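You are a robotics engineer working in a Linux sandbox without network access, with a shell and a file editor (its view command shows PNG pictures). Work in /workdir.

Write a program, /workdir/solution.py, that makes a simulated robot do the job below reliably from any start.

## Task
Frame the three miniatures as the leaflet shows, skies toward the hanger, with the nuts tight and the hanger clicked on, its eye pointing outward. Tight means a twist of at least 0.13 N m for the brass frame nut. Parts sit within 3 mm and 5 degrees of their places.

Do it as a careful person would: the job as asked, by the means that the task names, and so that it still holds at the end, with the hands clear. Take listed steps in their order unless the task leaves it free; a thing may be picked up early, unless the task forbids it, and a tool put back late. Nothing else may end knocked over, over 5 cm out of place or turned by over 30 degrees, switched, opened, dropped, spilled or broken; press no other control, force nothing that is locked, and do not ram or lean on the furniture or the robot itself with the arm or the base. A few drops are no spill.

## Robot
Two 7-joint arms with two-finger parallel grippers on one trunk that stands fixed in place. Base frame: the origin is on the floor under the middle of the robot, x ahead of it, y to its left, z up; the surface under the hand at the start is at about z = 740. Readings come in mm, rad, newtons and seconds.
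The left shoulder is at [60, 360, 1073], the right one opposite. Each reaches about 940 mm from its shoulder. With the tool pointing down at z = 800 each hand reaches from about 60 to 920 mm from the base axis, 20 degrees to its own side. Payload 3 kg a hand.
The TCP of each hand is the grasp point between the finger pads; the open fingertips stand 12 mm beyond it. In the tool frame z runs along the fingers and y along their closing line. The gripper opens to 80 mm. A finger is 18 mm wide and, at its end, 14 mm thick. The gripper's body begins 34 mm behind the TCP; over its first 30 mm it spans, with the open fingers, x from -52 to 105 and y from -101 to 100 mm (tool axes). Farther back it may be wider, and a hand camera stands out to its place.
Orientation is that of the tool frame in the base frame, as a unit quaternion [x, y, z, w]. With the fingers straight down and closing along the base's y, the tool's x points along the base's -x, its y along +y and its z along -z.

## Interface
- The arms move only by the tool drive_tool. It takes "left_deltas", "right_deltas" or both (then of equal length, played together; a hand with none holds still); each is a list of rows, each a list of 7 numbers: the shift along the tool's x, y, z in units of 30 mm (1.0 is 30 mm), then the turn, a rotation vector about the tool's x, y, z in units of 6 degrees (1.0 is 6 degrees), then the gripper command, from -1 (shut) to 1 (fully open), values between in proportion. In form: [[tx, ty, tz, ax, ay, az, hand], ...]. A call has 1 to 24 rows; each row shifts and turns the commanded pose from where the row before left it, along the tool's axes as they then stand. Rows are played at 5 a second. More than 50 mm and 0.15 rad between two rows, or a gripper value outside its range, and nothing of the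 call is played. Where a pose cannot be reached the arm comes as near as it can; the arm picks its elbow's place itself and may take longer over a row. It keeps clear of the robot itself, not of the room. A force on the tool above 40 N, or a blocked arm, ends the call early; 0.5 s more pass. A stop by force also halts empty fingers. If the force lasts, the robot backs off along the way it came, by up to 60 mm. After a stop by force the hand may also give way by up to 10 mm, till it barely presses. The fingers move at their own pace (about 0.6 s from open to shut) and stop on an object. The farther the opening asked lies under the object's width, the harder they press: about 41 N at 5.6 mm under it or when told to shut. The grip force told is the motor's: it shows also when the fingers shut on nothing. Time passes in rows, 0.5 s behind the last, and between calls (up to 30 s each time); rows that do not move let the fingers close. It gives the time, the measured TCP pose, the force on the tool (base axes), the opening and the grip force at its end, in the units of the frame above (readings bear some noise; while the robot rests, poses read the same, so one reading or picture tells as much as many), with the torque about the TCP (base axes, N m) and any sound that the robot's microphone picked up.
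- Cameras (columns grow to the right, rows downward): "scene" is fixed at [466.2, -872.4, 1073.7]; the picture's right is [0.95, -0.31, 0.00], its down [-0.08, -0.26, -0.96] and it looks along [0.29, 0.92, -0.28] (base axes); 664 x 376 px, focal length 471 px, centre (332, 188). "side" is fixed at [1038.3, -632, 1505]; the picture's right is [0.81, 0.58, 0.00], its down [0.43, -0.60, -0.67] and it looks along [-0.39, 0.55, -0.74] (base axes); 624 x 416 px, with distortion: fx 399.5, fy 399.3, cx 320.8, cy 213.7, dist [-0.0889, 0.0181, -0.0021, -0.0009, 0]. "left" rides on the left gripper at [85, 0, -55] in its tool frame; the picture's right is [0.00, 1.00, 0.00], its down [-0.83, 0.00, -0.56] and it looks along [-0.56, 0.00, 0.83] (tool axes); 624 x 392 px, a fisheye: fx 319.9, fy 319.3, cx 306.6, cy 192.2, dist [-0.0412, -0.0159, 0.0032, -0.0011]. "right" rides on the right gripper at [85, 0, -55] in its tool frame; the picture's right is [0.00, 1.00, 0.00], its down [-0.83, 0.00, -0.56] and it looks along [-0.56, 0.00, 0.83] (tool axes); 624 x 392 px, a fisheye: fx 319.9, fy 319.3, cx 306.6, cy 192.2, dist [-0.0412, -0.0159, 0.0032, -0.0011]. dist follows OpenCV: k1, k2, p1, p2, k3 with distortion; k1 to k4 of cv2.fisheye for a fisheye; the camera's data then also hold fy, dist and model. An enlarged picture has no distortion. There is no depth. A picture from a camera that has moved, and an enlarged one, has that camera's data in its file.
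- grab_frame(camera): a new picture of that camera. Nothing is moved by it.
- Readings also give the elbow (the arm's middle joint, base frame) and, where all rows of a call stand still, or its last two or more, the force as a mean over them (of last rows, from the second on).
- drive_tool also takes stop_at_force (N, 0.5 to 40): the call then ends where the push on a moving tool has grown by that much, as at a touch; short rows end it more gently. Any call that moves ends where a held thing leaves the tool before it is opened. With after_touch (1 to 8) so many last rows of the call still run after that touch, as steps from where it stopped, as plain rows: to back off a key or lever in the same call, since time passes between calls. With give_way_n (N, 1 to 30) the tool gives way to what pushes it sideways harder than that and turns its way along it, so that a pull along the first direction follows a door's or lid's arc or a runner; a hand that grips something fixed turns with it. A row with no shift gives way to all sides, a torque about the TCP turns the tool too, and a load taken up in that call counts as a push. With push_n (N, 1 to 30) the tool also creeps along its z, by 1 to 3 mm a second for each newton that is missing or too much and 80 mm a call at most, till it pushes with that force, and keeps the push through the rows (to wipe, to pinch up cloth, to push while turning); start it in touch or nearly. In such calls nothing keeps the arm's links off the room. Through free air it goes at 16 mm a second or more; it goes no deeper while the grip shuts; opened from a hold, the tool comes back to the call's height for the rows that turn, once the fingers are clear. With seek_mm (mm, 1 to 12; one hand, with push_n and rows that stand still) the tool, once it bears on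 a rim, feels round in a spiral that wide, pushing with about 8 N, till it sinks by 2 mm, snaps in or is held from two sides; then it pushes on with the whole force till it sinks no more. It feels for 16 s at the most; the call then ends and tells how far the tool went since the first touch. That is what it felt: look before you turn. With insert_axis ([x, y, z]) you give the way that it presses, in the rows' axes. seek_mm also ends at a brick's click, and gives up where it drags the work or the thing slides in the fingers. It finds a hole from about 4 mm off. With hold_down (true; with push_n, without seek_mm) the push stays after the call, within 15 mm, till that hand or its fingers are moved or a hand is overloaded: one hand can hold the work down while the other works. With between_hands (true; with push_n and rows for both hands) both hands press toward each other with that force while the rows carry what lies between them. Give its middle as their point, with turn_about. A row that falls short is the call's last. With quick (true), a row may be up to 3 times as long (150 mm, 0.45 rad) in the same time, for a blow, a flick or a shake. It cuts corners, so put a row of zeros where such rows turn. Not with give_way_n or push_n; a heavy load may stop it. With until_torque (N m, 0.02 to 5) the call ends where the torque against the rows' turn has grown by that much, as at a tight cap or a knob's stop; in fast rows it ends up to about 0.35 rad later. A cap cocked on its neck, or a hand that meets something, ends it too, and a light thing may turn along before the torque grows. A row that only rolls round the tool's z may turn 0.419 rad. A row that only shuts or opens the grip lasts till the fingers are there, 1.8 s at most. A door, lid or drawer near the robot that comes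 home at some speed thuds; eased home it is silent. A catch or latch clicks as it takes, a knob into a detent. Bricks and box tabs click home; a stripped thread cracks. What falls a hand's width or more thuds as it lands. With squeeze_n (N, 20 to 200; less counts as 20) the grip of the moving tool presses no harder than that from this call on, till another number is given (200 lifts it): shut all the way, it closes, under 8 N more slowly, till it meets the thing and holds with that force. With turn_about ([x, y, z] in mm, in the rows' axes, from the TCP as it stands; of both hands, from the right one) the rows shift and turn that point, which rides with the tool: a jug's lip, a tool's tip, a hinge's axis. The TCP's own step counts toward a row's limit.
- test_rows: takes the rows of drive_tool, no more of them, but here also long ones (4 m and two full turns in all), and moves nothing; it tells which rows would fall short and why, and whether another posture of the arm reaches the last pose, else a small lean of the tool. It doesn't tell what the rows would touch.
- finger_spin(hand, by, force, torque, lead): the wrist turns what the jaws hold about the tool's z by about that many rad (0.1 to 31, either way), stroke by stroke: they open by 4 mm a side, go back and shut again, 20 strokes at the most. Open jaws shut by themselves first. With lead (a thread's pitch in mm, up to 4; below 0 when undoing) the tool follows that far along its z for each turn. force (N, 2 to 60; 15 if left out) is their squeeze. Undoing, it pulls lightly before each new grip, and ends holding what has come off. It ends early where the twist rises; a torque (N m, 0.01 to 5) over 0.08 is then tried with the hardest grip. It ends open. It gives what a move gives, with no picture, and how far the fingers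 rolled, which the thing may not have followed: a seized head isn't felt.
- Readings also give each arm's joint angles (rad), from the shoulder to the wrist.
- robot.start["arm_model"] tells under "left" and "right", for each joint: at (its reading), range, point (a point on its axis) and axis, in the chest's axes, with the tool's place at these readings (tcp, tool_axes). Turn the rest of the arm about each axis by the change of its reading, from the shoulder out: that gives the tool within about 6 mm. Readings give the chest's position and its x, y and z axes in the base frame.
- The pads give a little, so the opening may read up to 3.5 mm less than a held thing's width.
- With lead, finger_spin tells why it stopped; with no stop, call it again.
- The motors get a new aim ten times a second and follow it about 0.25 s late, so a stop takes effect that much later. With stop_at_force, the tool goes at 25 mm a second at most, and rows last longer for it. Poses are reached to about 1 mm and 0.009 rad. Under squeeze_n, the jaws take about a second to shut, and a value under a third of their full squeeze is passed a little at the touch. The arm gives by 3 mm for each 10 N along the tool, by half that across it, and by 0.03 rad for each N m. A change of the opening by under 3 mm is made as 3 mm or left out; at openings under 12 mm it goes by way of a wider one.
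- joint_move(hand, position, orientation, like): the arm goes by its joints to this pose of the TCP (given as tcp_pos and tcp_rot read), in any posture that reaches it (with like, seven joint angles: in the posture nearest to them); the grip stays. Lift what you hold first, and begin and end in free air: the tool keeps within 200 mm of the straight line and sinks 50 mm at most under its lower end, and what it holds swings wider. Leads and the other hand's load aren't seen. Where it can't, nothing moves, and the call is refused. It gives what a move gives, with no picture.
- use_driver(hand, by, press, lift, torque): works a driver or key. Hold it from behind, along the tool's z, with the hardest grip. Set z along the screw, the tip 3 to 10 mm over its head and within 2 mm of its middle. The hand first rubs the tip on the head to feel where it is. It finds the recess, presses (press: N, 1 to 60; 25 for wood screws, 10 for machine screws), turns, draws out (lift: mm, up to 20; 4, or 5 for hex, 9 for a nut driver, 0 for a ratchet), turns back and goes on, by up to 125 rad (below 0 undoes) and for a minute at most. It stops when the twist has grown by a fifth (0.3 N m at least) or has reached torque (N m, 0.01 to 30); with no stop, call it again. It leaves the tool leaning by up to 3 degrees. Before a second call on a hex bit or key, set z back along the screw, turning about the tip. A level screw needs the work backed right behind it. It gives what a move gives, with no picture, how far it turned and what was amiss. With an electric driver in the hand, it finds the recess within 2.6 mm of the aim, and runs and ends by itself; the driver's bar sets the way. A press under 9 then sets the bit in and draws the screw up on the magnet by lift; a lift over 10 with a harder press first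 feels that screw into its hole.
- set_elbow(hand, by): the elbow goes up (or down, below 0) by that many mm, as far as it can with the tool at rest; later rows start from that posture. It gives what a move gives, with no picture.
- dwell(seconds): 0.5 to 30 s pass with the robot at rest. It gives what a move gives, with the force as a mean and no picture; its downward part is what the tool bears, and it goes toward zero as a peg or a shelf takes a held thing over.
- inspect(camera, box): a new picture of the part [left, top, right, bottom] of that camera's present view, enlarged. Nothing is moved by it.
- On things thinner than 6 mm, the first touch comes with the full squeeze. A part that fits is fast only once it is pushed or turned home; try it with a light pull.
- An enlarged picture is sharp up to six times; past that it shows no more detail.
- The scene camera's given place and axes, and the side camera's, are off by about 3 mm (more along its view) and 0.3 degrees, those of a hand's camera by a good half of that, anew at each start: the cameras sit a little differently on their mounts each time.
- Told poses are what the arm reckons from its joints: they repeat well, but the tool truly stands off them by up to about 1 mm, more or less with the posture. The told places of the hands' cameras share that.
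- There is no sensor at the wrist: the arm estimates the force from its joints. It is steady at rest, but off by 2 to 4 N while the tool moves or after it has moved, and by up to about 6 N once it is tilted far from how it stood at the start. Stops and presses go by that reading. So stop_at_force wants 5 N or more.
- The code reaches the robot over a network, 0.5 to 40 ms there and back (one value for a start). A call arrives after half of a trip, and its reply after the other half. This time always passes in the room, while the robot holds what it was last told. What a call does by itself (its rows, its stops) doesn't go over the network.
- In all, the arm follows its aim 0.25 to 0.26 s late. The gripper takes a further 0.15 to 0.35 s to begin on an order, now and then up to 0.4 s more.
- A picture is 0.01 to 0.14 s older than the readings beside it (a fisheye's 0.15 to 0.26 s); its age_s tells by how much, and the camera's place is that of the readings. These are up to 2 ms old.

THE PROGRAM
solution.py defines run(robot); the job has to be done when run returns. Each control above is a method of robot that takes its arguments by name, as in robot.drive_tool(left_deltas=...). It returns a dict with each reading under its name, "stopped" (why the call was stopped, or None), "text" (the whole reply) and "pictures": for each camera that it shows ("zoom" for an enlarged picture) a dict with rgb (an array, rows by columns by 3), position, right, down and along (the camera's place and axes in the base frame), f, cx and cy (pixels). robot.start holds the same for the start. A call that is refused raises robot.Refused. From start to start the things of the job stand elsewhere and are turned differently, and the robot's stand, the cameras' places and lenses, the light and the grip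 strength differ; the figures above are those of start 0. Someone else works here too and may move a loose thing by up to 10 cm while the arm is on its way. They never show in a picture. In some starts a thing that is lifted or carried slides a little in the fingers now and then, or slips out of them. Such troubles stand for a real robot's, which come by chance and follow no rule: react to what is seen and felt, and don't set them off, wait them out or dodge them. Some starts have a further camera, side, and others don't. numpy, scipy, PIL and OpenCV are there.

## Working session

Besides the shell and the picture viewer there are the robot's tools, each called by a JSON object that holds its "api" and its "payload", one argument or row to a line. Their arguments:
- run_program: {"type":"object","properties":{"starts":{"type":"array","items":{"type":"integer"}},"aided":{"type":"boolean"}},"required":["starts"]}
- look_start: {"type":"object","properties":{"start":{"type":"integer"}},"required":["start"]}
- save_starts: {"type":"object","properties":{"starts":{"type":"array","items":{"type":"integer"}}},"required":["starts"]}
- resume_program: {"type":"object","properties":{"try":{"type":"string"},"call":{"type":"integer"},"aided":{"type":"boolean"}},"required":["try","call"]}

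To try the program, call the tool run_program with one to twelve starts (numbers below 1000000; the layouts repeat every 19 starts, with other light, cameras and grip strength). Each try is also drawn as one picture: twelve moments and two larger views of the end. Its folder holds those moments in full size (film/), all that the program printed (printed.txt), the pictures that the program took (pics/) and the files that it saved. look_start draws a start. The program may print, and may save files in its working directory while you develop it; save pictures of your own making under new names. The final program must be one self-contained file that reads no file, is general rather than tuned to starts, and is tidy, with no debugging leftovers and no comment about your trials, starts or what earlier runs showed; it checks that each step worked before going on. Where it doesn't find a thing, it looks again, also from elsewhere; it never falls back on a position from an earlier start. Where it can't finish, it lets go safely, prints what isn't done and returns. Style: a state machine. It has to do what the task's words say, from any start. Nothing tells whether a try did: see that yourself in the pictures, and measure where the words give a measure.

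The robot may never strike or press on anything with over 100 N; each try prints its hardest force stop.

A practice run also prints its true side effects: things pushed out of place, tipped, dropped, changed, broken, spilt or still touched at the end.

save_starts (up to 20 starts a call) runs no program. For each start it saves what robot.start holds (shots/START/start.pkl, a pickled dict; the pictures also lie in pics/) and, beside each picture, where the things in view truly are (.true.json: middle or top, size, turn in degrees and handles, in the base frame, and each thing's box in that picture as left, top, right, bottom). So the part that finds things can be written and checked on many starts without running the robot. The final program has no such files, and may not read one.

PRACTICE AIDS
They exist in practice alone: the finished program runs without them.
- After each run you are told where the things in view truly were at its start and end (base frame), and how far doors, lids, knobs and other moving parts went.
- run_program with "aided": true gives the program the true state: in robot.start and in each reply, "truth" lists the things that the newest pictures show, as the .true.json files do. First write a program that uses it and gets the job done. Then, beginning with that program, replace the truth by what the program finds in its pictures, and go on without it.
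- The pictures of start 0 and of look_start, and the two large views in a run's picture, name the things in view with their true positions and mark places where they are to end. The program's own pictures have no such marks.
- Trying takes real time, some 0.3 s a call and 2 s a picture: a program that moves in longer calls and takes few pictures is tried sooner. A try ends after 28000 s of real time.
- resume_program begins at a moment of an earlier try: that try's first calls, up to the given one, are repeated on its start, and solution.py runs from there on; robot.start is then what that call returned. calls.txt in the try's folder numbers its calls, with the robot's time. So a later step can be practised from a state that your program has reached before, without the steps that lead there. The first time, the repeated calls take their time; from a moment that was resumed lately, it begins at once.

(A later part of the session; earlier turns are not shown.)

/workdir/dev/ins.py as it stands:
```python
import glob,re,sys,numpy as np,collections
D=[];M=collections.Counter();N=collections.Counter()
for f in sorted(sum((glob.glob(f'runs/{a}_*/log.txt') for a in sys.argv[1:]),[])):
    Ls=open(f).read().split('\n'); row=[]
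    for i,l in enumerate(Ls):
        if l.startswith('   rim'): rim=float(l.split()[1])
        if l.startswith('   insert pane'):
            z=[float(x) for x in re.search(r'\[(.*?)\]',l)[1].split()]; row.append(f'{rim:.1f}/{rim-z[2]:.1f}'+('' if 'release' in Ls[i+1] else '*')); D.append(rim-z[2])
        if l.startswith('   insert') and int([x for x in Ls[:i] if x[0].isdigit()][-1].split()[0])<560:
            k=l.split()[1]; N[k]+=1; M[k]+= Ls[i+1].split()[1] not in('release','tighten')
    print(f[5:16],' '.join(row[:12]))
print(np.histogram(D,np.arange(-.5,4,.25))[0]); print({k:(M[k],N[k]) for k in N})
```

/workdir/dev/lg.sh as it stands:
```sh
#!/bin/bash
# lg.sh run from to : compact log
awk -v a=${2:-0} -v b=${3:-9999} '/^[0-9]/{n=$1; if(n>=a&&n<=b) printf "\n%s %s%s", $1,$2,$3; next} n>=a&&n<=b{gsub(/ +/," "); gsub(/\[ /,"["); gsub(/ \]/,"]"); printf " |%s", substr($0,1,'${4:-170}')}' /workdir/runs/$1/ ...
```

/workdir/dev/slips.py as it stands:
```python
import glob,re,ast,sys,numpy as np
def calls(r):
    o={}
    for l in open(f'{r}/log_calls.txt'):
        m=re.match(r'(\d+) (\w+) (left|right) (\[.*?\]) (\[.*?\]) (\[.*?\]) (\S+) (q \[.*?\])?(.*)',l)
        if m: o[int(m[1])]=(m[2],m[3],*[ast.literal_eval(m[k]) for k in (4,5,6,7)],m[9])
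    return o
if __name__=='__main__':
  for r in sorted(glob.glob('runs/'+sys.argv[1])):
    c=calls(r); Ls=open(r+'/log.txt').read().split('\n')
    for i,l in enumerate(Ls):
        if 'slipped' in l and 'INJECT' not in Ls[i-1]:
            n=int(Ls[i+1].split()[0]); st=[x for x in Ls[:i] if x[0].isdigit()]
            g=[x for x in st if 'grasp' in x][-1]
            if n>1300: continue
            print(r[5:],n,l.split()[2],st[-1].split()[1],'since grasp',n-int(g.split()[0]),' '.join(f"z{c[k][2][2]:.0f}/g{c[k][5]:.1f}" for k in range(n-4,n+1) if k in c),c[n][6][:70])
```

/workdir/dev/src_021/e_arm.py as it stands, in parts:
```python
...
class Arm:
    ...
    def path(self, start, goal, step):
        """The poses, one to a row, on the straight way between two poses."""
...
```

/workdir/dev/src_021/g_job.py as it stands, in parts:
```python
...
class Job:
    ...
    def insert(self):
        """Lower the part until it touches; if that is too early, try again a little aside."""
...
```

View /workdir/dev/v.png

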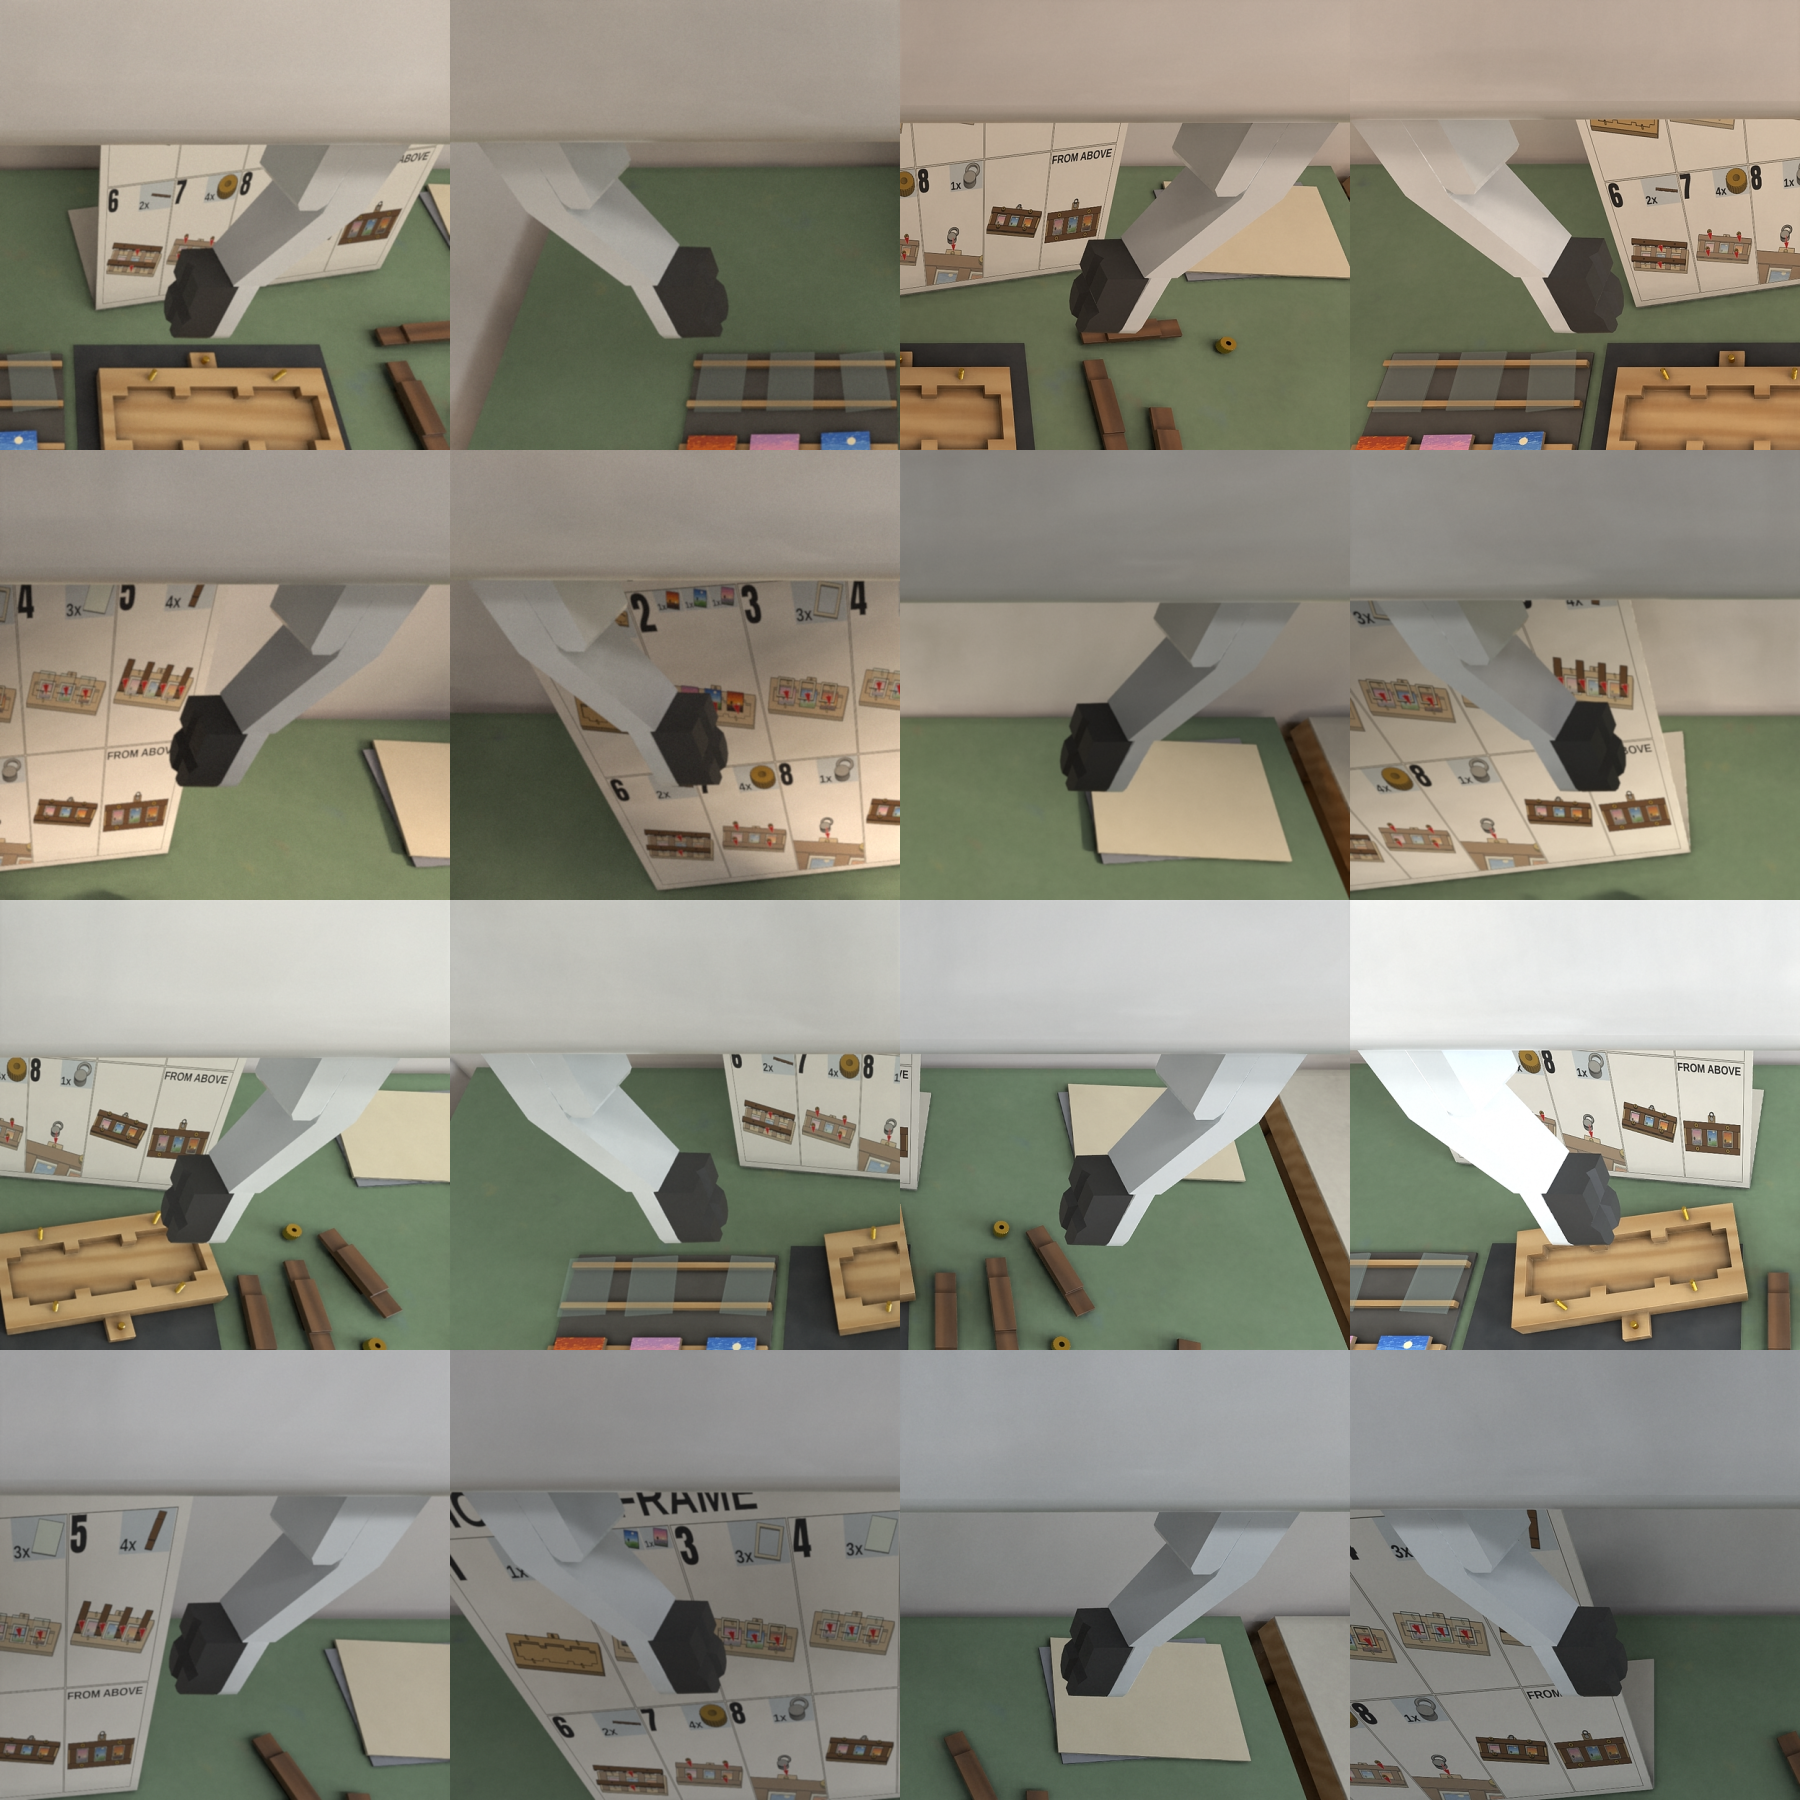

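```bash
cd /workdir; n=$(head -824 runs/021_start17/log.txt | grep '^[0-9]' | tail -1 | cut -d' ' -f1); dev/lg.sh 021_start17 $n 1190 90 | grep -v '^[0-9]* carry\|^[0-9]* align\|^[0-9]* tighten\|^[0-9]* check\|^[0-9]* grasp' | sed 's/| settle[^|]*//' | cut -c1-200 | head -60; echo; n=$(head -503 runs/021_start1/log.txt | grep '^[0-9]' | tail -1 | cut -d' ' -f1); dev/lg.sh 021_start1 $n 700 90 | grep -v '^[0-9]* carry' | sed 's/| settle[^|]*//' | cut -c1-300
```

```text
942 seek[15] | frame 0.58 [1.32 1.59] 742.53 [-0.32 -0.25] 0.1 | examine nut 0.88 [0.11 -0.66 -0.72] [609.82 55.11 775.25] 0.97
945 plan[15] | pick left nut [609.76 54.77 791.08] -73.12 0.0 545.82 0.8 None
945 look[15] | examine nut 0.94 [-0.93 -0.81 -0.72] [608.86 53.93 774.96] 0.72
957 insert[15] | insert nut [0.11 0.43 6.43] -0.11 0.63 stopped in row 9
1001 plan[16] | pick right nut [521.36 -165.93 756.34] 75.0 0.0 426.82 0.8 None
1001 look[16] | examine nut 0.87 [1.35 0.77 -0.56] [522.71 -165.16 740.38] 0.49
1014 insert[16] | insert nut [0.47 -0.13 7.97] 0.15 0.66 stopped in row 9
1021 insert[16] | insert nut [0.49 -0.05 8.15] -0.3 0.62 stopped in row 1
1029 insert[16] | insert nut [-0.29 -0.98 4.97] -0.05 0.78 stopped in row 1
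1071 plan[17] | pick right nut [728.52 -243.38 756.31] 45.0 0.0 600.68 0.8 None
1071 look[17] | examine nut 0.86 [1.78 0.66 -0.7] [730.3 -242.72 740.22] 0.44
1082 insert[17] | insert nut [-0.03 0.32 5.28] 0.19 0.57 stopped in row 1
1126 plan[18] | pick left nut [462.59 -186.41 756.33] -90.0 0.0 600.69 0.8 None
1126 look[18] | examine nut 0.89 [0.77 0.8 -1.15] [463.37 -185.61 739.78] 0.61
1139 insert[18] | insert nut [-0.14 0.46 6.41] 0.25 0.16 stopped in row 1
1188 plan[19] |Traceback (most recent call last): | File "solution.py", line 2103, in run | job.run() | ~~~~~~~^^ | File "solution.py", line 1560, in run | checkpoint(self, state) # DEV | ~~~~~~~~~~^^

528 insert[16] | INJECT nut | SETBACK the nut slipped out of the fingers
534 seek[16] | frame 0.6 [-0.2 0.75] 742.85 [-0.21 -0.44] -165.64 | examine nut 0.76 [0.33 -0.9 -1.13] [552.48 270.01 790.78] 177.57
537 plan[16] | pick left nut [550.38 272. 792.81] -45.22 33.0 357.33 0.8 None
537 look[16] | examine nut 0.41 [8.46 2.7 16.68] [552.36 279.24 774.28] 48.58 | SETBACK the nut is not where it was seen
540 seek[16] | frame 0.65 [0.22 0.35] 742.47 [-0.49 -0.09] -165.55 | examine nut 0.67 [0.87 0.11 1.11] [553.8 269.57 787.86] 179.5 | examine nut 0.76 [1.55 -11.59 23.23] [553.01 271.85 791.91] 178.32
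544 plan[16] | pick left nut [552.25 274.53 794.07] -74.2 33.0 391.13 0.8 None
544 look[16] | examine nut 0.5 [-0.31 2.46 3.96] [553.93 269.67 787.88] 179.7 | SETBACK the nut is not where it was seen
547 seek[16] | frame 0.66 [0.27 -0.1] 742.9 [-0.01 -0.37] -165.74 | examine nut 0.8 [0.42 0.45 1.43] [554.1 270.36 786.89] 179.62 | examine nut 0.75 [-2.83 -10.69 23.01] [552.31 268.41 791.58] 178.23
551 plan[16] | pick left nut [554.07 270.34 799.34] -92.43 0.0 419.46 0.8 [0. 25.]
551 look[16] | examine nut 0.68 [-0.59 -0.13 -1.77] [553.96 269.79 788.66] 178.81
558 seek[16] | frame 0.64 [-0.7 0.08] 741.58 [-0.87 -0.49] -165.41 | examine nut 0.78 [0.61 -1.23 -2.19] [554.5 292.79 787.52] 179.31
561 plan[16] | pick left nut [552.64 294.66 789.85] -45.14 33.0 359.09 0.8 None
561 look[16] | examine nut 0.73 [0.46 -0.06 -1.03] [554.2 293.13 788.56] 179.53
563 grasp[16] | grasp 33 [0.5 -0.02 -0.23] 
568 set_down[16] | set_down [363.54 217.6 754.63] 48.0 0.07
573 plan[16] | pick right nut [352.78 219.4 757.79] 165.53 32.0 564.32 0.8 None
573 look[16] | examine nut 0.74 [-0.26 2.19 -0.98] [364.82 218.46 751.55] 90.42
577 plan[16] | pick right nut [354.32 221.45 758.45] 164.1 32.0 568.9 0.8 None
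577 look[16] | examine nut 0.78 [0.18 -0.07 -0.27] [365.07 218.35 751.74] 90.3
579 grasp[16] | grasp 33 [-1.19 -0.16 -0.56] 
585 set_down[16] | set_down [348.51 217.47 756.23] 33.0 -0.43
590 plan[16] | pick left nut [347.29 217.91 755.4] -80.95 0.0 257.47 0.8 None
590 look[16] | unwind [-23.09 -20.4 -2.12 151.6 -1.32 48.82 -24.18] | examine nut 0.94 [0.96 -1.26 -0.18] [347.33 216.33 739.82] 0.82
595 grasp[16] | grasp 33 [0.59 -0.33 0.] 
601 align[16] | held 0.66 [1.4 -0.34 -0.76] [-0.15 -4.2 -0.] | frame 0.64 [0.68 -0.54] 742.81 [-0.42 0.68] -165.45 | held 0.88 [-1.43 0.54 1.47] [0.04 4.36 -0.] | post 0.61 [0.91 0.35 0.05]
605 insert[16] | insert nut [0.12 -0.23 6.28] -0.0 0.87 stopped in row 8
608 tighten[16] | spin 4.08 : 18.85 strokes: 7 | spin -0.02 : 19.007 strokes: 7 | spin 1.98 : 0.873 strokes: 2 stopped: the twist at the wrist rose to the torque asked for | wring 0.24 20 0.08 -0.26
644 check[16] | frame 0.61 [4.56 0.27] 742.15 [0.15 0.21] -164.67 | check nut 0.9 [0.61 0.01 0.86] [0.58 -0.88 0.] 0.24
647 plan[17] |Traceback (most recent call last): | File "solution.py", line 2103, in run | job.run() | ~~~~~~~^^ | File "solution.py", line 1560, in run | checkpoint(self, state) # DEV | ~~~~~~~~~~^^^^^^^^^^^^^ | File "solution.py", line 2080, in checkpoint | if time.time() - DEV['t0'] > 6300 and st
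```

```bash
cd /workdir; grep -h "wring" runs/021_start*/log.txt | awk '{printf "%s/%s/%s ", $2,$3,$4}'; echo; n=$(grep -B30 "hanger does not" runs/021_start13/log.txt | grep '^[0-9].* plan' | tail -1 | cut -d' ' -f1); dev/lg.sh 021_start13 $n 800 90 | sed 's/| settle[^|]*//' | cut -c1-260; grep -h "check hanger\|  press " runs/021_start*/log.txt | sed 's/  */ /g' | cut -c1-120; grep -h heard runs/021_start*/log_calls.txt | sed 's/.*heard/heard/; s/[0-9.]\+/N/g' | cut -c1-60 | sort | uniq -c
```

```text
0.28/20/0.14 0.39/20/0.21 0.3/20/0.09 0.39/16/0.25 0.23/20/0.09 0.24/20/0.08 0.3/20/0.14 0.29/20/0.14 0.25/20/0.11 0.39/20/0.23 0.24/20/0.12 0.26/20/0.15 0.23/20/0.11 0.29/20/0.15 0.2/20/0.06 0.29/20/0.1 0.28/20/0.08 0.22/20/0.09 0.29/20/0.11 0.33/20/0.16 0.28/20/0.15 0.34/20/0.16 0.36/20/0.17 0.19/20/0.07 0.3/20/0.12 0.21/20/0.07 0.26/20/0.08 0.18/20/0.05 0.24/20/0.11 0.24/20/0.1 0.3/20/0.14 0.25/20/0.09 0.29/20/0.11 0.32/20/0.16 0.24/20/0.13 0.28/20/0.07 0.16/20/0.06 0.2/20/0.05 
721 plan[19] | pick left hanger [613.54 -5.92 755.4] 4.51 0.0 586.27 0.8 None
721 look[19] | unwind [20.63 -28.71 -46.01 150.52 -25.73 53.23 -5.67] | examine hanger 0.88 [-0.59 0.47 -0.06] [612.92 -5.49 739.94] 0.12
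725 grasp[19] | grasp 30 [0.11 -0.19 0.19] 
732 align[19] | held 0.74 [1.43 0.16 -0.94] [0.05 -0.61 0.06] | frame 0.7 [-0.03 -1.] 742.08 [0.16 -0.33] -1.76 | held 0.78 [-0.61 -0.19 0.72] [0.27 0.48 0.16] | post 0.71 [-0.04 0.32 -0.02]
736 insert[19] | insert hanger [0.39 -0.28 0.76] -0.06 0.36 stopped in row 1
742 check[19] | frame 0.66 [0.19 -0.26] 742.09 [0.21 -0.57] -1.71 | check hanger 0.9 [-0.13 0.48 0.61] [-0.27 0.59 -4.37] 0.37 | SETBACK the hanger does not sit right
746 seek[19] | frame 0.73 [-0.61 -0.02] 742.67 [0.23 -0.36] -1.71 | examine hanger 0.87 [0.79 0.2 -1.7] [691.65 199.98 753.27] 0.12
749 plan[19] | pick left hanger [691.59 199.99 768.78] -6.09 0.0 572.08 0.8 None
749 look[19] | examine hanger 0.82 [0.24 -0.04 0.46] [691.82 199.92 753.84] 0.06
751 grasp[19] | grasp 30 [-0.08 0.28 0.13] 
757 align[19] | held 0.74 [1.19 -0.03 -1.1] [0.01 -0.46 0.01] | frame 0.7 [0.42 -0.03] 742.24 [0.19 -0.42] -1.73 | held 0.8 [-0.38 0.22 0.62] [0.03 0.37 -0.05] | post 0.7 [-0.39 0.55 -0.03]
761 insert[19] | insert hanger [0.84 -0.15 0.59] -0.18 0.58 stopped in row 1
769 check[19] | frame 0.67 [0.12 -0.78] 742.33 [0.19 -0.3] -1.64 | check hanger 0.86 [-0.38 0.2 0.87] [-0.22 0.33 -0.37] 0.39
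772 press[19] | press [1.14 0.17 0.24] [-3.3 2.3 22.6] heard: snap
 check hanger 0.89 [0.19 0.12 0.87] [-0.07 0.48 0.55] 0.24
 press [ 0.73 -0.09 -0.83] [-4.3 -1.6 22.7] heard: snap
 check hanger 0.96 [-0.07 -0.2 1.55] [ 0.11 -0.07 -0.36] 0.32
 press [-0.52 0.05 -0.13] [-3. 1.9 22.2] heard: snap
 check hanger 0.9 [-0.13 0.48 0.61] [-0.27 0.59 -4.37] 0.37
 check hanger 0.86 [-0.38 0.2 0.87] [-0.22 0.33 -0.37] 0.39
 press [1.14 0.17 0.24] [-3.3 2.3 22.6] heard: snap
 check hanger 0.52 [ 0.53 -0.14 1.88] [ 0.09 -0.04 0.6 ] 0.08
 press [ 0.69 -0.04 1.72] [-4.9 2.1 26.2] heard: snap
 check hanger 0.88 [ 0.1 -0.02 0.79] [-0. 0.57 -0.31] 0.33
 press [-0.29 -0.13 0.66] [-4.6 0.7 25.1] heard: snap
 check hanger 0.89 [-0.42 0.18 0.9 ] [-0.08 0.21 0.31] 0.35
 press [-0.17 -0.33 0.35] [-3.1 1. 23.3] heard: snap
 check hanger 0.87 [0.39 0.02 0.96] [ 0.08 0.19 -0.07] 0.12
 press [ 1.53 -0.76 1.12] [-4.2 1.5 24.6] heard: snap
 check hanger 0.89 [ 0.2 -0.01 0.72] [ 0.06 0.63 -0.13] 0.3
 press [ 0.17 -0.39 0.35] [-7. 1. 21.] heard: snap
      8 heard: snap
```

```bash
cd /workdir; cat > /tmp/g.py <<'EOF'
import sys,glob,numpy as np; sys.path.insert(0,'dev')
from slips import calls
P=[];I=[];A=[]
for r in sorted(glob.glob('runs/021_*')):
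    c=calls(r); ks=sorted(c)
    for k in ks:
        if c[k][0]=='finger_spin':
            m=k+1
            while m in c and c[m][0]=='drive_tool' and c[m][5]>25: m+=1
            if m-k<6 or m not in c or c[m][0]!='drive_tool': continue
            idle=[c[i][4][2] for i in range(m-5,m)]; seq=[]
            i=m+1
            while i in c and c[i][5]<22: seq.append((c[i][5],c[i][4][2]-np.mean(idle))); i+=1
            if len(seq)<20: continue
            g,t=np.array(seq).T[:,2:20]; I.append(np.std(idle,ddof=1))
            ph=np.angle((g-g.mean())@np.exp(-2j*np.pi*np.arange(18)/6)); p=(np.arange(18)*60+np.degrees(ph))%360
            P+=list(zip(p,t,g-g.mean())); A.append((r[-2:],round(t[(p>200)&(p<320)].mean(),2)))
P=np.array(P); print('idle sd',np.mean(I))
for a in range(0,360,30):
    s=P[(P[:,0]>=a)&(P[:,0]<a+30)]; print(a,len(s),s[:,1].mean().round(2),s[:,1].std().round(2),s[:,2].mean().round(2))
print(' '.join(f'{a}:{b}' for a,b in A))
EOF
python3 /tmp/g.py; grep -h " spin " runs/021_start*/log.txt | grep -v "strokes: 7 *$" | sed 's/stopped: the twist at the wrist rose to the torque asked for/STOP/' | awk '{printf "%s/%s%s ", $4,$6,$7}'
```

```text
idle sd 0.059692561082472805
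0 72 0.1 0.1 0.18
30 39 0.08 0.1 0.14
60 72 0.05 0.1 0.06
90 39 0.02 0.11 -0.08
120 72 0.04 0.12 -0.13
150 39 0.1 0.09 -0.16
180 72 0.13 0.11 -0.14
210 39 0.22 0.1 -0.12
240 72 0.19 0.09 -0.11
270 39 0.2 0.09 0.03
300 72 0.14 0.09 0.13
330 39 0.13 0.1 0.19
t0:0.24 t0:0.33 t0:0.2 t1:0.14 t1:0.11 10:0.22 10:0.22 10:0.13 10:0.29 13:0.16 13:0.19 13:0.13 13:0.18 17:0.1 17:0.18 17:0.19 17:0.17 18:0.23 18:0.2 18:0.25 18:0.27 t4:0.29 t4:0.11 t4:0.22 t4:0.14 t5:0.1 t5:0.12 t5:0.19 t5:0.15 t7:0.21 t7:0.16 t7:0.22 t7:0.19 t9:0.19 t9:0.11 t9:0.13 t9:0.07
0.192/2STOP 0.297/2STOP 0.733/2STOP 0.384/2STOP 0.192/2STOP 0.873/2STOP 1.309/2STOP 0.384/2STOP 2.618/6STOP 0.559/2STOP 0.192/2STOP 0.314/2STOP 0.209/2STOP 0.192/2STOP 1.239/4STOP 12.392/9 16.406/8 14.312/9 12.235/10 9.599/7STOP 3.56/4STOP 0.733/2STOP 0.716/2STOP 0.384/2STOP 11.502/9 10.996/8 19.007/8 0.035/2STOP 16.581/6 1.239/4STOP 0.209/2STOP 0.209/2STOP 0.209/2STOP 0.646/2STOP 0.384/2STOP 3.578/8STOP 0.209/2STOP 1.047/2STOP 0.209/2STOP 
```

```bash
cd /workdir; sed -i 's/A.append((r\[-2:\],round(t\[(p>200)&(p<320)\].mean(),2)))/A.append((r[-2:],round(np.ptp(g[-8:]),1)))/' /tmp/g.py; python3 /tmp/g.py | tail -1; grep -h "check nut" runs/021_start*/log.txt | sed 's/.*nut \([0-9.]*\) \[\([^]]*\)\].*/\1 \2/' | awk '{printf "%.2f/%.1f ", $1,$4}'; echo; python3 dev/ins.py 021 | cut -c1-250; for a in "021_start4 740 807"; do echo "== $a"; dev/lg.sh $a 100 | grep -v '^[0-9]* carry' | sed 's/| settle[^|]*//' | cut -c1-230 | tail -5; done
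```

```text
t0:0.6 t0:0.6 t0:0.6 t1:0.3 t1:0.3 10:0.4 10:0.4 10:0.4 10:0.4 13:0.5 13:0.5 13:0.5 13:0.5 17:0.3 17:0.3 17:0.3 17:0.3 18:0.3 18:0.3 18:0.3 18:0.3 t4:0.2 t4:0.2 t4:0.2 t4:0.4 t5:0.2 t5:0.4 t5:0.2 t5:0.2 t7:0.4 t7:0.4 t7:0.4 t7:0.4 t9:0.3 t9:0.3 t9:0.3 t9:0.3
0.88/1.1 0.90/0.6 0.87/0.7 0.76/0.2 0.93/0.2 0.90/0.9 0.81/0.3 0.91/1.0 0.90/1.1 0.86/-0.4 0.98/1.0 0.94/1.0 0.95/0.3 0.92/0.4 0.93/1.0 0.79/0.2 0.79/-0.2 0.89/0.7 0.85/1.1 0.87/0.1 0.85/0.3 0.79/0.3 0.88/-0.3 0.94/0.6 0.89/0.6 0.91/0.1 0.87/0.2 0.91/0.0 0.88/0.6 0.90/0.6 0.80/1.5 0.87/0.8 0.82/0.5 0.93/-0.1 0.85/-0.3 0.89/0.7 0.90/1.1 0.87/0.6 
021_start0/ 2.6/2.7 3.0/2.9 4.4/1.3
021_start1/ 2.3/2.8 3.2/2.6 2.7/3.3
021_start10 2.8/2.8 2.3/2.5 3.6/3.6
021_start13 2.6/3.0 2.5/3.0 2.4/2.5
021_start15 
021_start17 4.2/2.3 3.1/3.0 4.1/2.0
021_start18 2.9/2.5 2.9/2.9 2.8/2.9
021_start2/ 
021_start4/ 2.5/2.1 3.2/3.2 2.0/1.7
021_start5/ 3.1/2.5 3.6/3.2 2.7/3.1
021_start7/ 2.9/2.9 2.7/2.7 2.5/2.2
021_start9/ 2.7/3.0 3.0/1.8 2.7/3.0
[0 0 0 0 0 0 0 1 1 1 3 1 7 6 8 1 1]
{'pink': (0, 12), 'blue': (0, 12), 'orange': (7, 19), 'spacer': (0, 36), 'pane': (0, 30), 'bar': (3, 43), 'rail': (12, 31), 'nut': (2, 22)}
== 021_start4 740 807
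774 grasp[19] | grasp 30 [0.14 -0.11 -0.01] 
781 align[19] | held 0.63 [1.09 -0.35 -0.79] [-0.01 -0.39 -0.02] | frame 0.7 [-0.05 -0.75] 742.33 [-0.07 -0.12] -1.02 | held 0.83 [-0.14 0.32 0.62] [-0.03 0.43 0.03] | post 0.72 [1.4 -0.11 -0.03]
785 insert[19] | insert hanger [0.06 0.44 0.77] -0.16 0.24 stopped in row 1
791 check[19] | frame 0.71 [-1.14 0.3] 741.94 [-0.06 -0.56] -1.0 | check hanger 0.88 [0.1 -0.02 0.79] [-0. 0.57 -0.31] 0.33
794 press[19] | press [-0.29 -0.13 0.66] [-4.6 0.7 25.1] heard: snap
```

```bash
cd /workdir; wc -l src/*.py; cat dev/build.sh; cat src/f_planning.py
```

```text
   127 src/a_geometry.py
   225 src/b_parts.py
   184 src/c_fitting.py
   437 src/d_finding.py
   215 src/e_arm.py
   346 src/f_planning.py
   506 src/g_job.py
  2040 total
#!/bin/bash
# build.sh [extra files]: practice build; build.sh final: clean build
cd /workdir
if [ "$1" = final ]; then cat src/*.py | grep -v '# DEV$' > solution.py; else cat src/*.py dev/wrap.py "$@" > solution.py; fi
python3 -c "import ast;ast.parse(open('/workdir/solution.py').read())"; wc -l solution.py


# ------------------------------------------------------------------ what lies where

def frame_with(seated, add):
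    """The frame as far as it is built; add is Shape.joined or Shape.covered."""
    shape, swatches = FRAME.shape, FRAME.swatches
    for kind, seat in seated:
        if kind not in FLATS:
            shape, swatches = add(shape, kind.shape, seat), FRAME.swatches[-2:]
    return replace(FRAME, shape=shape, swatches=swatches)


class Scene:
    """What is known of the table: the frame, the parts in it, the loose ones and the free room."""

    def __init__(self):
        self.frame = self.rack = self.room = self.clutter = self.leaflet = None
        self.seated, self.loose, self.doubted = [], [], []

    def parts(self, but=None):
        return [thing for thing in self.seated_things() + self.loose if thing is not but]

    def seated_things(self):
        return [Thing(kind, self.frame.pose @ seat) for kind, seat in self.seated]

    def update(self, top, wanted):
        """Take in a new view of the whole table, on which the wanted kinds of parts should lie."""
        frames = top.find([frame_with(self.seated, Shape.joined)])
        if not frames:
            raise Setback("the frame is not to be seen")
        self.frame, self.loose = replace(frames[0], kind=FRAME), [thing for thing in self.loose if thing.eye is None]
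        missing = Counter(wanted) - Counter(thing.kind for thing in self.loose)
        self.loose += top.find(list(missing.elements()), self.parts(), self.doubted)
        log("survey", frames[0].merit, *[(t.kind.name[:4], *np.round(t.pose[:3, 3]).astype(int).tolist(), round(yaw_of(t.pose)), round(float(getattr(t, "merit", 9)), 2)) for t in frames + self.loose])  # DEV
        if not self.rack:
            self.note_fixtures(top)

    def note_fixtures(self, top):
        """Take in what stays as it is: the rack, the bare table, what else stands on it, and the leaflet."""
        self.rack = top.rack_under([thing for thing in self.loose if thing.kind in FLATS])
        table = top.bare.copy()
        for thing in self.loose:
            if thing.kind not in FLATS:
                rows, columns = top.cells(moved(thing.pose, corners(thing.kind.shape.bounds(14))))
                cv2.fillConvexPoly(table, cv2.convexHull(np.c_[columns, rows]), 1)
        self.room = cv2.distanceTransform(np.pad(table[1:-1, 1:-1], 1), cv2.DIST_L2, 3) * top.PITCH
        self.clutter = top.points[::4, ::4][table[::4, ::4] == 0] - (0, 0, 2)
        # What hides the far part of the table is taken to be the leaflet, which leans back.
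        columns = np.flatnonzero(table.any(axis=0))[::7]
        rows = grey_closing(len(table) - 1 - table[::-1, columns].argmax(axis=0), 13)
        feet = [top.points[row, column, :2] for row, column in zip(rows, columns)
                if row + 6 < len(table) and top.source[row + 6, column] >= 0]
        self.leaflet = np.reshape([(x + back, y + aside, TABLE + 1.75 * back) for x, y in feet
                                   for back in range(0, 160, 6) for aside in (-15, 15)], (-1, 3))

    def obstacles(self, but=None):
        """Points on all that a hand could run into, but for one loose part."""
        things = [self.frame, self.rack, *self.parts(but)]
        return np.concatenate([self.leaflet, *(moved(thing.pose, thing.kind.skin) for thing in things)])

    def blockers(self, margin=0.0):
        """The frame and the parts in it, as they stand in the way of a view."""
        return [(thing.pose, np.add(thing.kind.shape.solids, [[-margin], [margin]]))
                for thing in (self.frame, *self.seated_things()) if thing.kind is not PANE]

    def backdrop(self, view, but=None):
        view.blockers += self.blockers(margin=-1)
        return Backdrop(view, [self.frame, self.rack, *self.parts(but)], self.leaflet)

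    def room_at(self, points):
        """How far the bare table stretches round each of the points."""
        return self.room[TopView.cells(points)]


def touches(pose, solids, points, margin):
    """Whether the boxes at that pose come nearer to one of the points than the margin."""
    local, solids = moved(inverse(pose), points), np.add(solids, [[-margin], [margin]])
    local = local[((local > solids[:, 0].min(axis=0)) & (local < solids[:, 1].max(axis=0))).all(axis=1)]
    return any(((local > low) & (local < high)).all(axis=1).any() for low, high in solids)


def hand_fits(tool, gap, obstacles, margin):
    """Whether the hand has room to come down; its fingertips may reach what the gripped thing lies on."""
    lowest = tool[2, 3] + (HAND_BODY * tool[2, :3]).min(axis=1).sum(axis=1).min()
    solids = hand_solids(gap, tip=FINGERTIP - 1.2 - max(margin, 0))
    heights = (0, 10, 20) if lean_of(tool) > 2 else (0,)
    return lowest > TABLE + 4 and not any(touches(shift(z=z) @ tool, solids, obstacles, margin) for z in heights)


def opening_for(tool, width, obstacles, margin):
    """How far the fingers have room to open round a thing of that width; 0 if they have none."""
    openings = (min(width + play, OPEN) for play in range(12, 2, -1))
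    return next((opening for opening in openings if hand_fits(tool, opening, obstacles, margin)), 0)


# ------------------------------------------------------------------ planning

@dataclass
class Grip:
    pose: np.ndarray  # of the tool, in the thing's axes
    width: float
    cost: float
    shove: np.ndarray = None  # how far the shut fingers slide the thing, instead of taking it


@dataclass
class Pick:
    arm: Arm
    thing: Thing
    grip: Grip

    @property
    def tool(self):
        return self.thing.pose @ self.grip.pose


def grip_at(x, y, tips, yaw, tilt, width, cost=0):
    """The grip whose pads bear on the thing at x, y and reach down to the height of tips."""
    cos, sin = np.cos(np.radians(tilt)), abs(np.sin(np.radians(tilt)))
    back = FINGERTIP + (6.5 * sin - 5) / cos
    return Grip(tool_pose(x, y, tips + 5, yaw, tilt) @ shift(z=-back), width, cost + abs(tilt))


def either_way(values):
    return sorted({sign * value for value in values for sign in (1, -1)})


def grips_on(kind, tilts):
    return [grip_at(slide, 0, kind.tips, yaw, tilt, kind.width, abs(slide) / 3) for slide in either_way(kind.slides)
            for yaw in range(0, 360, 15 if kind is NUT else 180) for tilt in either_way(tilts)]


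def is_tumbled(thing):
    return tip_of(thing.pose) > 58 and max(thing.kind.tumble) > 90


def is_steep(thing):
    return tip_of(thing.pose) > 20 and not is_tumbled(thing)


def nearer_level(thing, grip):
    """The grip turned so that it closes nearly level, with neither finger higher on the thing."""
    roll = np.clip(np.degrees((thing.pose @ grip.pose)[2, 1]), -17, 17)
    deeper = grip.width / 2 * abs(np.sin(np.radians(roll)))
    return Grip(grip.pose @ shift(z=10) @ turn(x=roll) @ shift(z=deeper - 10), grip.width, grip.cost + abs(roll))


def grips_to_fetch(thing):
    """Grips that will do for carrying a part to a handier place."""
    kind = thing.kind
    if is_tumbled(thing):
        return grips_to_right(thing)
    grips = grips_on(kind, LONG_REACH[:3] if kind in FLATS else LONG_REACH)
    if thing.astray and kind.radius > 40:
        slides = either_way([0.25 * kind.radius, 0.5 * kind.radius])
        grips += [Grip(shift(slide) @ grip.pose, grip.width, grip.cost + abs(slide) / 2)
                  for slide in slides for grip in grips]
    for tilt in either_way(LONG_REACH):
        if kind is BAR:
            grips += [grip_at(0, 0, 12.5, yaw, tilt, 70.5, 15) for yaw in (90, -90)]
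        if kind is HANGER:
            grips += [grip_at(0, 0, 4, yaw, tilt, kind.width, 5) for yaw in range(15, 360, 30)]
    grips += [nearer_level(thing, grip) for grip in grips if roll_of(thing.pose @ grip.pose) > 3]
    return [grip for grip in grips if roll_of(thing.pose @ grip.pose) < 10 + 3 * kind.tips]


def grips_to_right(thing):
    """Grips on a part that lies on its side or its top; they cost what a swing leaves undone."""
    kind, grips = thing.kind, []
    if kind is NUT:
        axis = np.degrees(np.arctan2(thing.pose[1, 2], thing.pose[0, 2]))
        yaws = axis + np.arange(0, 360, 15 if tip_of(thing.pose) > 160 else 180)
    else:
        yaws = [yaw_of(thing.pose @ turn(z=yaw)) for yaw in (90, -90)]
    lowest = moved(thing.pose, kind.skin)[:, 2].min()
    for yaw, tilt in itertools.product(yaws, SWING):
        for point, width in PIVOTS[kind]:
            x, y, z = moved(thing.pose, point)
            tool = grip_at(x, y, max(z - 7, lowest + 1.5), yaw, tilt, width).pose
            pose = inverse(thing.pose) @ shift(*6 * tool[:2, 2]) @ tool
            if not touches(pose, hand_solids(width + 3), kind.skin, 0.3):
                grips.append(Grip(pose, width, tip_of(resting(kind, pose))))
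                break
    return grips


def resting(kind, grip):
    """The pose, over the origin of a table, in which a level grip puts a part down nearest to upright."""
    tools = [tool_pose(0, 0, 0, tilt=tilt) for tilt in range(SWING[0], SWING[-1] + 1)]
    tool = max(tools, key=lambda tool: tool[2, :3] @ grip[2, :3])
    pose = tool @ inverse(grip)
    points = np.r_[moved(pose, kind.skin), moved(tool, corners(box(13, 0, (0, FINGERTIP - 1))))]
    return shift(*-pose[:2, 3], -points[:, 2].min()) @ pose


def settled(pose):
    """How a part that is let go on the table comes to lie."""
    return lying(*pose[:2, 3], TABLE, yaw_of(pose)) if tip_of(pose) < 45 else pose


class Planner:
    """Chooses which hand takes which thing, how it grips it and where it puts it."""

    def __init__(self, scene, arms):
        self.scene, self.arms = scene, arms

    def admits(self, tool, gap, obstacles, margin):
        return hand_fits(tool, gap, obstacles, margin) and not touches(tool, HAND_BODY, self.scene.clutter, 3)

    def seating(self, arm, grip, steps, spare):
        """The easiest of the steps for a part in that grip, as (cost, step, turn of the part)."""
        stray = next((thing for thing in self.scene.loose if thing.astray and thing.kind is steps[0][0]), None)
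        obstacles, options = self.scene.obstacles(but=stray), []
        for step in steps:
            kind, seat = step
            for yaw in range(0, 360, kind.period or 30):
                tool = self.scene.frame.pose @ seat @ turn(z=yaw) @ grip
                if arm.reaches(tool, spare):
                    options.append((arm.effort(tool), step, yaw, tool))
        for cost, step, yaw, tool in sorted(options, key=lambda option: option[0]):
            rolls = range(0, 360, 20) if step[0] is NUT else [0]
            if (hand_fits(tool, step[0].width + 5, obstacles, 0.3 if spare > 10 else -2) and not any(
                    touches(tool @ turn(z=roll), HAND_BODY, self.scene.leaflet, spare / 3) for roll in rolls)):
                return cost, step, yaw
        return None

    def ways_to_seat(self, steps, spare=18):
        """All (cost, arm, grip) with which one of the steps, which take like parts, can be done."""
        kind = steps[0][0]
        for arm, grip in itertools.product(self.arms, grips_on(kind, kind.tilts)):
            seating = self.seating(arm, grip.pose, steps, spare)
            if seating:
                yield grip.cost + seating[0], arm, grip

    def ways_with(self, grips):
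        return [(grip.cost, arm, grip) for arm in self.arms for grip in grips]

    def pick(self, things, ways, margin, spare, shunned=()):
        """The easiest of the ways to take one of the things, away from tool poses that failed."""
        options = []
        for thing, (cost, arm, grip) in itertools.product(things, ways):
            pick = Pick(arm, thing, grip)
            if arm.reaches(pick.tool, spare):
                cost += arm.effort(pick.tool) + 2 * roll_of(pick.tool) + apart(thing.pose, self.scene.frame.pose) / 10
                cost += sum(30 if np.abs(tool - pick.tool)[:3, :3].max() < 0.4 else 15
                            for tool in shunned if apart(tool, pick.tool) < 9)
                options.append((cost, pick))
        obstacles = {thing: self.scene.obstacles(but=thing) for thing in things}
        for _, pick in sorted(options, key=lambda option: option[0]):
            if self.admits(pick.tool, min(pick.grip.width + 3, OPEN), obstacles[pick.thing], margin):
                return pick
        return None

    def spot(self, arm, kind, grip, now, ways, keep_free):
        """The tool's pose for putting a part down on a bare place near where the tool is now; if there
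        are ways to seat the part, on a place from where that can go on."""
        obstacles, rest = np.r_[self.scene.obstacles(), keep_free], resting(kind, grip.pose)
        footprint = np.r_[kind.shape.points[::4], moved(grip.pose, corners(box(18, grip.width + 36, 0)))]
        places = grid(np.arange(320, 800, 14), np.arange(-650, 780, 14), TABLE).reshape(-1, 3)
        places = places[self.scene.room_at(places) > 20]
        reach = [np.hypot(*(places - other.shoulder)[:, :2].T) for other in {arm, *(way[1] for way in ways)}]
        costs = np.maximum(np.max(reach, axis=0), 660) + 0.4 * np.hypot(*(places - now[:3, 3])[:, :2].T)
        options = [(cost + yaw ** 2 / 60, place, yaw) for cost, place in zip(costs, places)
                   for yaw in range(-150, 181, 30)]
        for _, place, yaw in sorted(options, key=lambda option: option[0]):
            pose = lying(*place, yaw_of(now) + yaw) @ rest
            if (self.scene.room_at(moved(pose, footprint)).min() > 10
                    and arm.reaches(pose @ grip.pose, 15)
                    and not touches(pose, [kind.shape.bounds(0)], obstacles, 11)
                    and self.admits(pose @ grip.pose, grip.width + 12, obstacles, -2.5)
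                    and (not ways or self.is_handy(Thing(kind, settled(pose)), ways))):
                return pose @ grip.pose
        return None

    def is_handy(self, thing, ways):
        if is_tumbled(thing):
            ways = self.ways_with([grip for grip in grips_to_right(thing) if grip.cost < tip_of(thing.pose) - 60])
        return self.pick([thing], ways, margin=3, spare=16) is not None

    def way_to_shove(self, thing):
        """A part that hangs in a pocket goes into it, a steep one up onto what it leans on, any other
        to where it is least hemmed in."""
        frame = self.scene.frame.pose
        if thing.kind in FLATS and abs(wrapped(yaw_of(thing.pose) - yaw_of(frame), 180)) < 10:
            for way in (frame @ shift(y=y) - thing.pose for y in POCKETS):
                if np.hypot(*way[:2, 3]) < 14:
                    return 1.5 * way[:2, 3]
        if is_steep(thing):
            return -30 * thing.pose[:2, 2] / np.hypot(*thing.pose[:2, 2])
        low, high = thing.kind.shape.bounds(0)
        floor = moved(thing.pose, thing.kind.skin)[:, 2].min()
        around = np.r_[self.scene.obstacles(but=thing), self.scene.clutter]
        around = around[around[:, 2] > floor + 2]

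        def crowding(way):
            points = moved(inverse(shift(*way) @ thing.pose), around)
            return np.exp(-np.linalg.norm(points - np.clip(points, low, high), axis=1) / 10).sum()

        return min((25 * turn(z=yaw)[:2, 0] for yaw in range(0, 360, 30)), key=crowding)

    def grips_to_shove(self, thing):
        """The shut fingers on top of a part, to slide it along."""
        points, way = moved(thing.pose, thing.kind.skin), self.way_to_shove(thing)
        top = points[:, 2].max()
        x, y, _ = points[points[:, 2] > top - 5].mean(axis=0) if is_steep(thing) else thing.middle
        grips = [grip_at(x, y, top, yaw_of(thing.pose) + yaw, tilt, 0) for yaw in range(0, 360, 90) for tilt in SWING]
        return [Grip(inverse(thing.pose) @ grip.pose, 0, grip.cost, way) for grip in grips]

    def lane(self, steps):
        """Points on the way along which the frame has yet to be drawn."""
        return np.concatenate([moved(shift(-way) @ self.scene.frame.pose, FRAME.shape.points[::3])
                               for way in np.linspace(0, 1.15 * self.distance_to_draw(steps), 5)])

    def distance_to_draw(self, steps):
        """How much nearer the frame has to come for all the steps to be within reach."""
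        scene, distance = copy.copy(self.scene), 0
        scene.loose = []
        for step in steps:
            while distance < 300 and not any(Planner(scene, self.arms).ways_to_seat([step])):
                distance += 5
                scene.frame = Thing(FRAME, shift(-distance) @ self.scene.frame.pose)
        return distance + 12 if distance else 0

    def room_to_draw(self, distance):
        """How far, up to that distance, the frame can be drawn and leave a finger's room, and what stops it."""
        for way in range(15, distance + 5, 5):
            for thing in self.scene.loose:
                points = moved(thing.pose, thing.kind.shape.points)
                if touches(shift(-way - 18) @ self.scene.frame.pose, FRAME.shape.solids, points, 3):
                    return way - 5, thing
        return distance, None

    def grips_on_frame(self, handles):
        """The frame is taken by an end wall, or by a seated part of a kind that may serve as a handle."""
        bars = [seat[1, 3] for kind, seat in self.scene.seated if kind is BAR]
        grips = [grip_at(-12, y, 15, yaw, tilt, 13.5, 13) for y in (130.2, -130.2) for yaw in (0, 180)
                 for tilt in either_way(LONG_REACH) if all(abs(y - bar) > 30 for bar in bars)]
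        return grips + [Grip(seat @ grip.pose, grip.width, grip.cost + 2 * abs(seat[1, 3]))
                        for kind, seat in self.scene.seated if kind in handles
                        for grip in grips_on(kind, LONG_REACH)]

    def is_ready_for_bars(self, steps):
        """Whether the frame can stay where it is while bars keep the fingers from its end walls."""
        rails = [step for step in steps if step[0] is RAIL]
        return any(self.ways_to_seat(rails)) and all(any(self.ways_to_seat([step])) for step in steps[:BAR.count])
```

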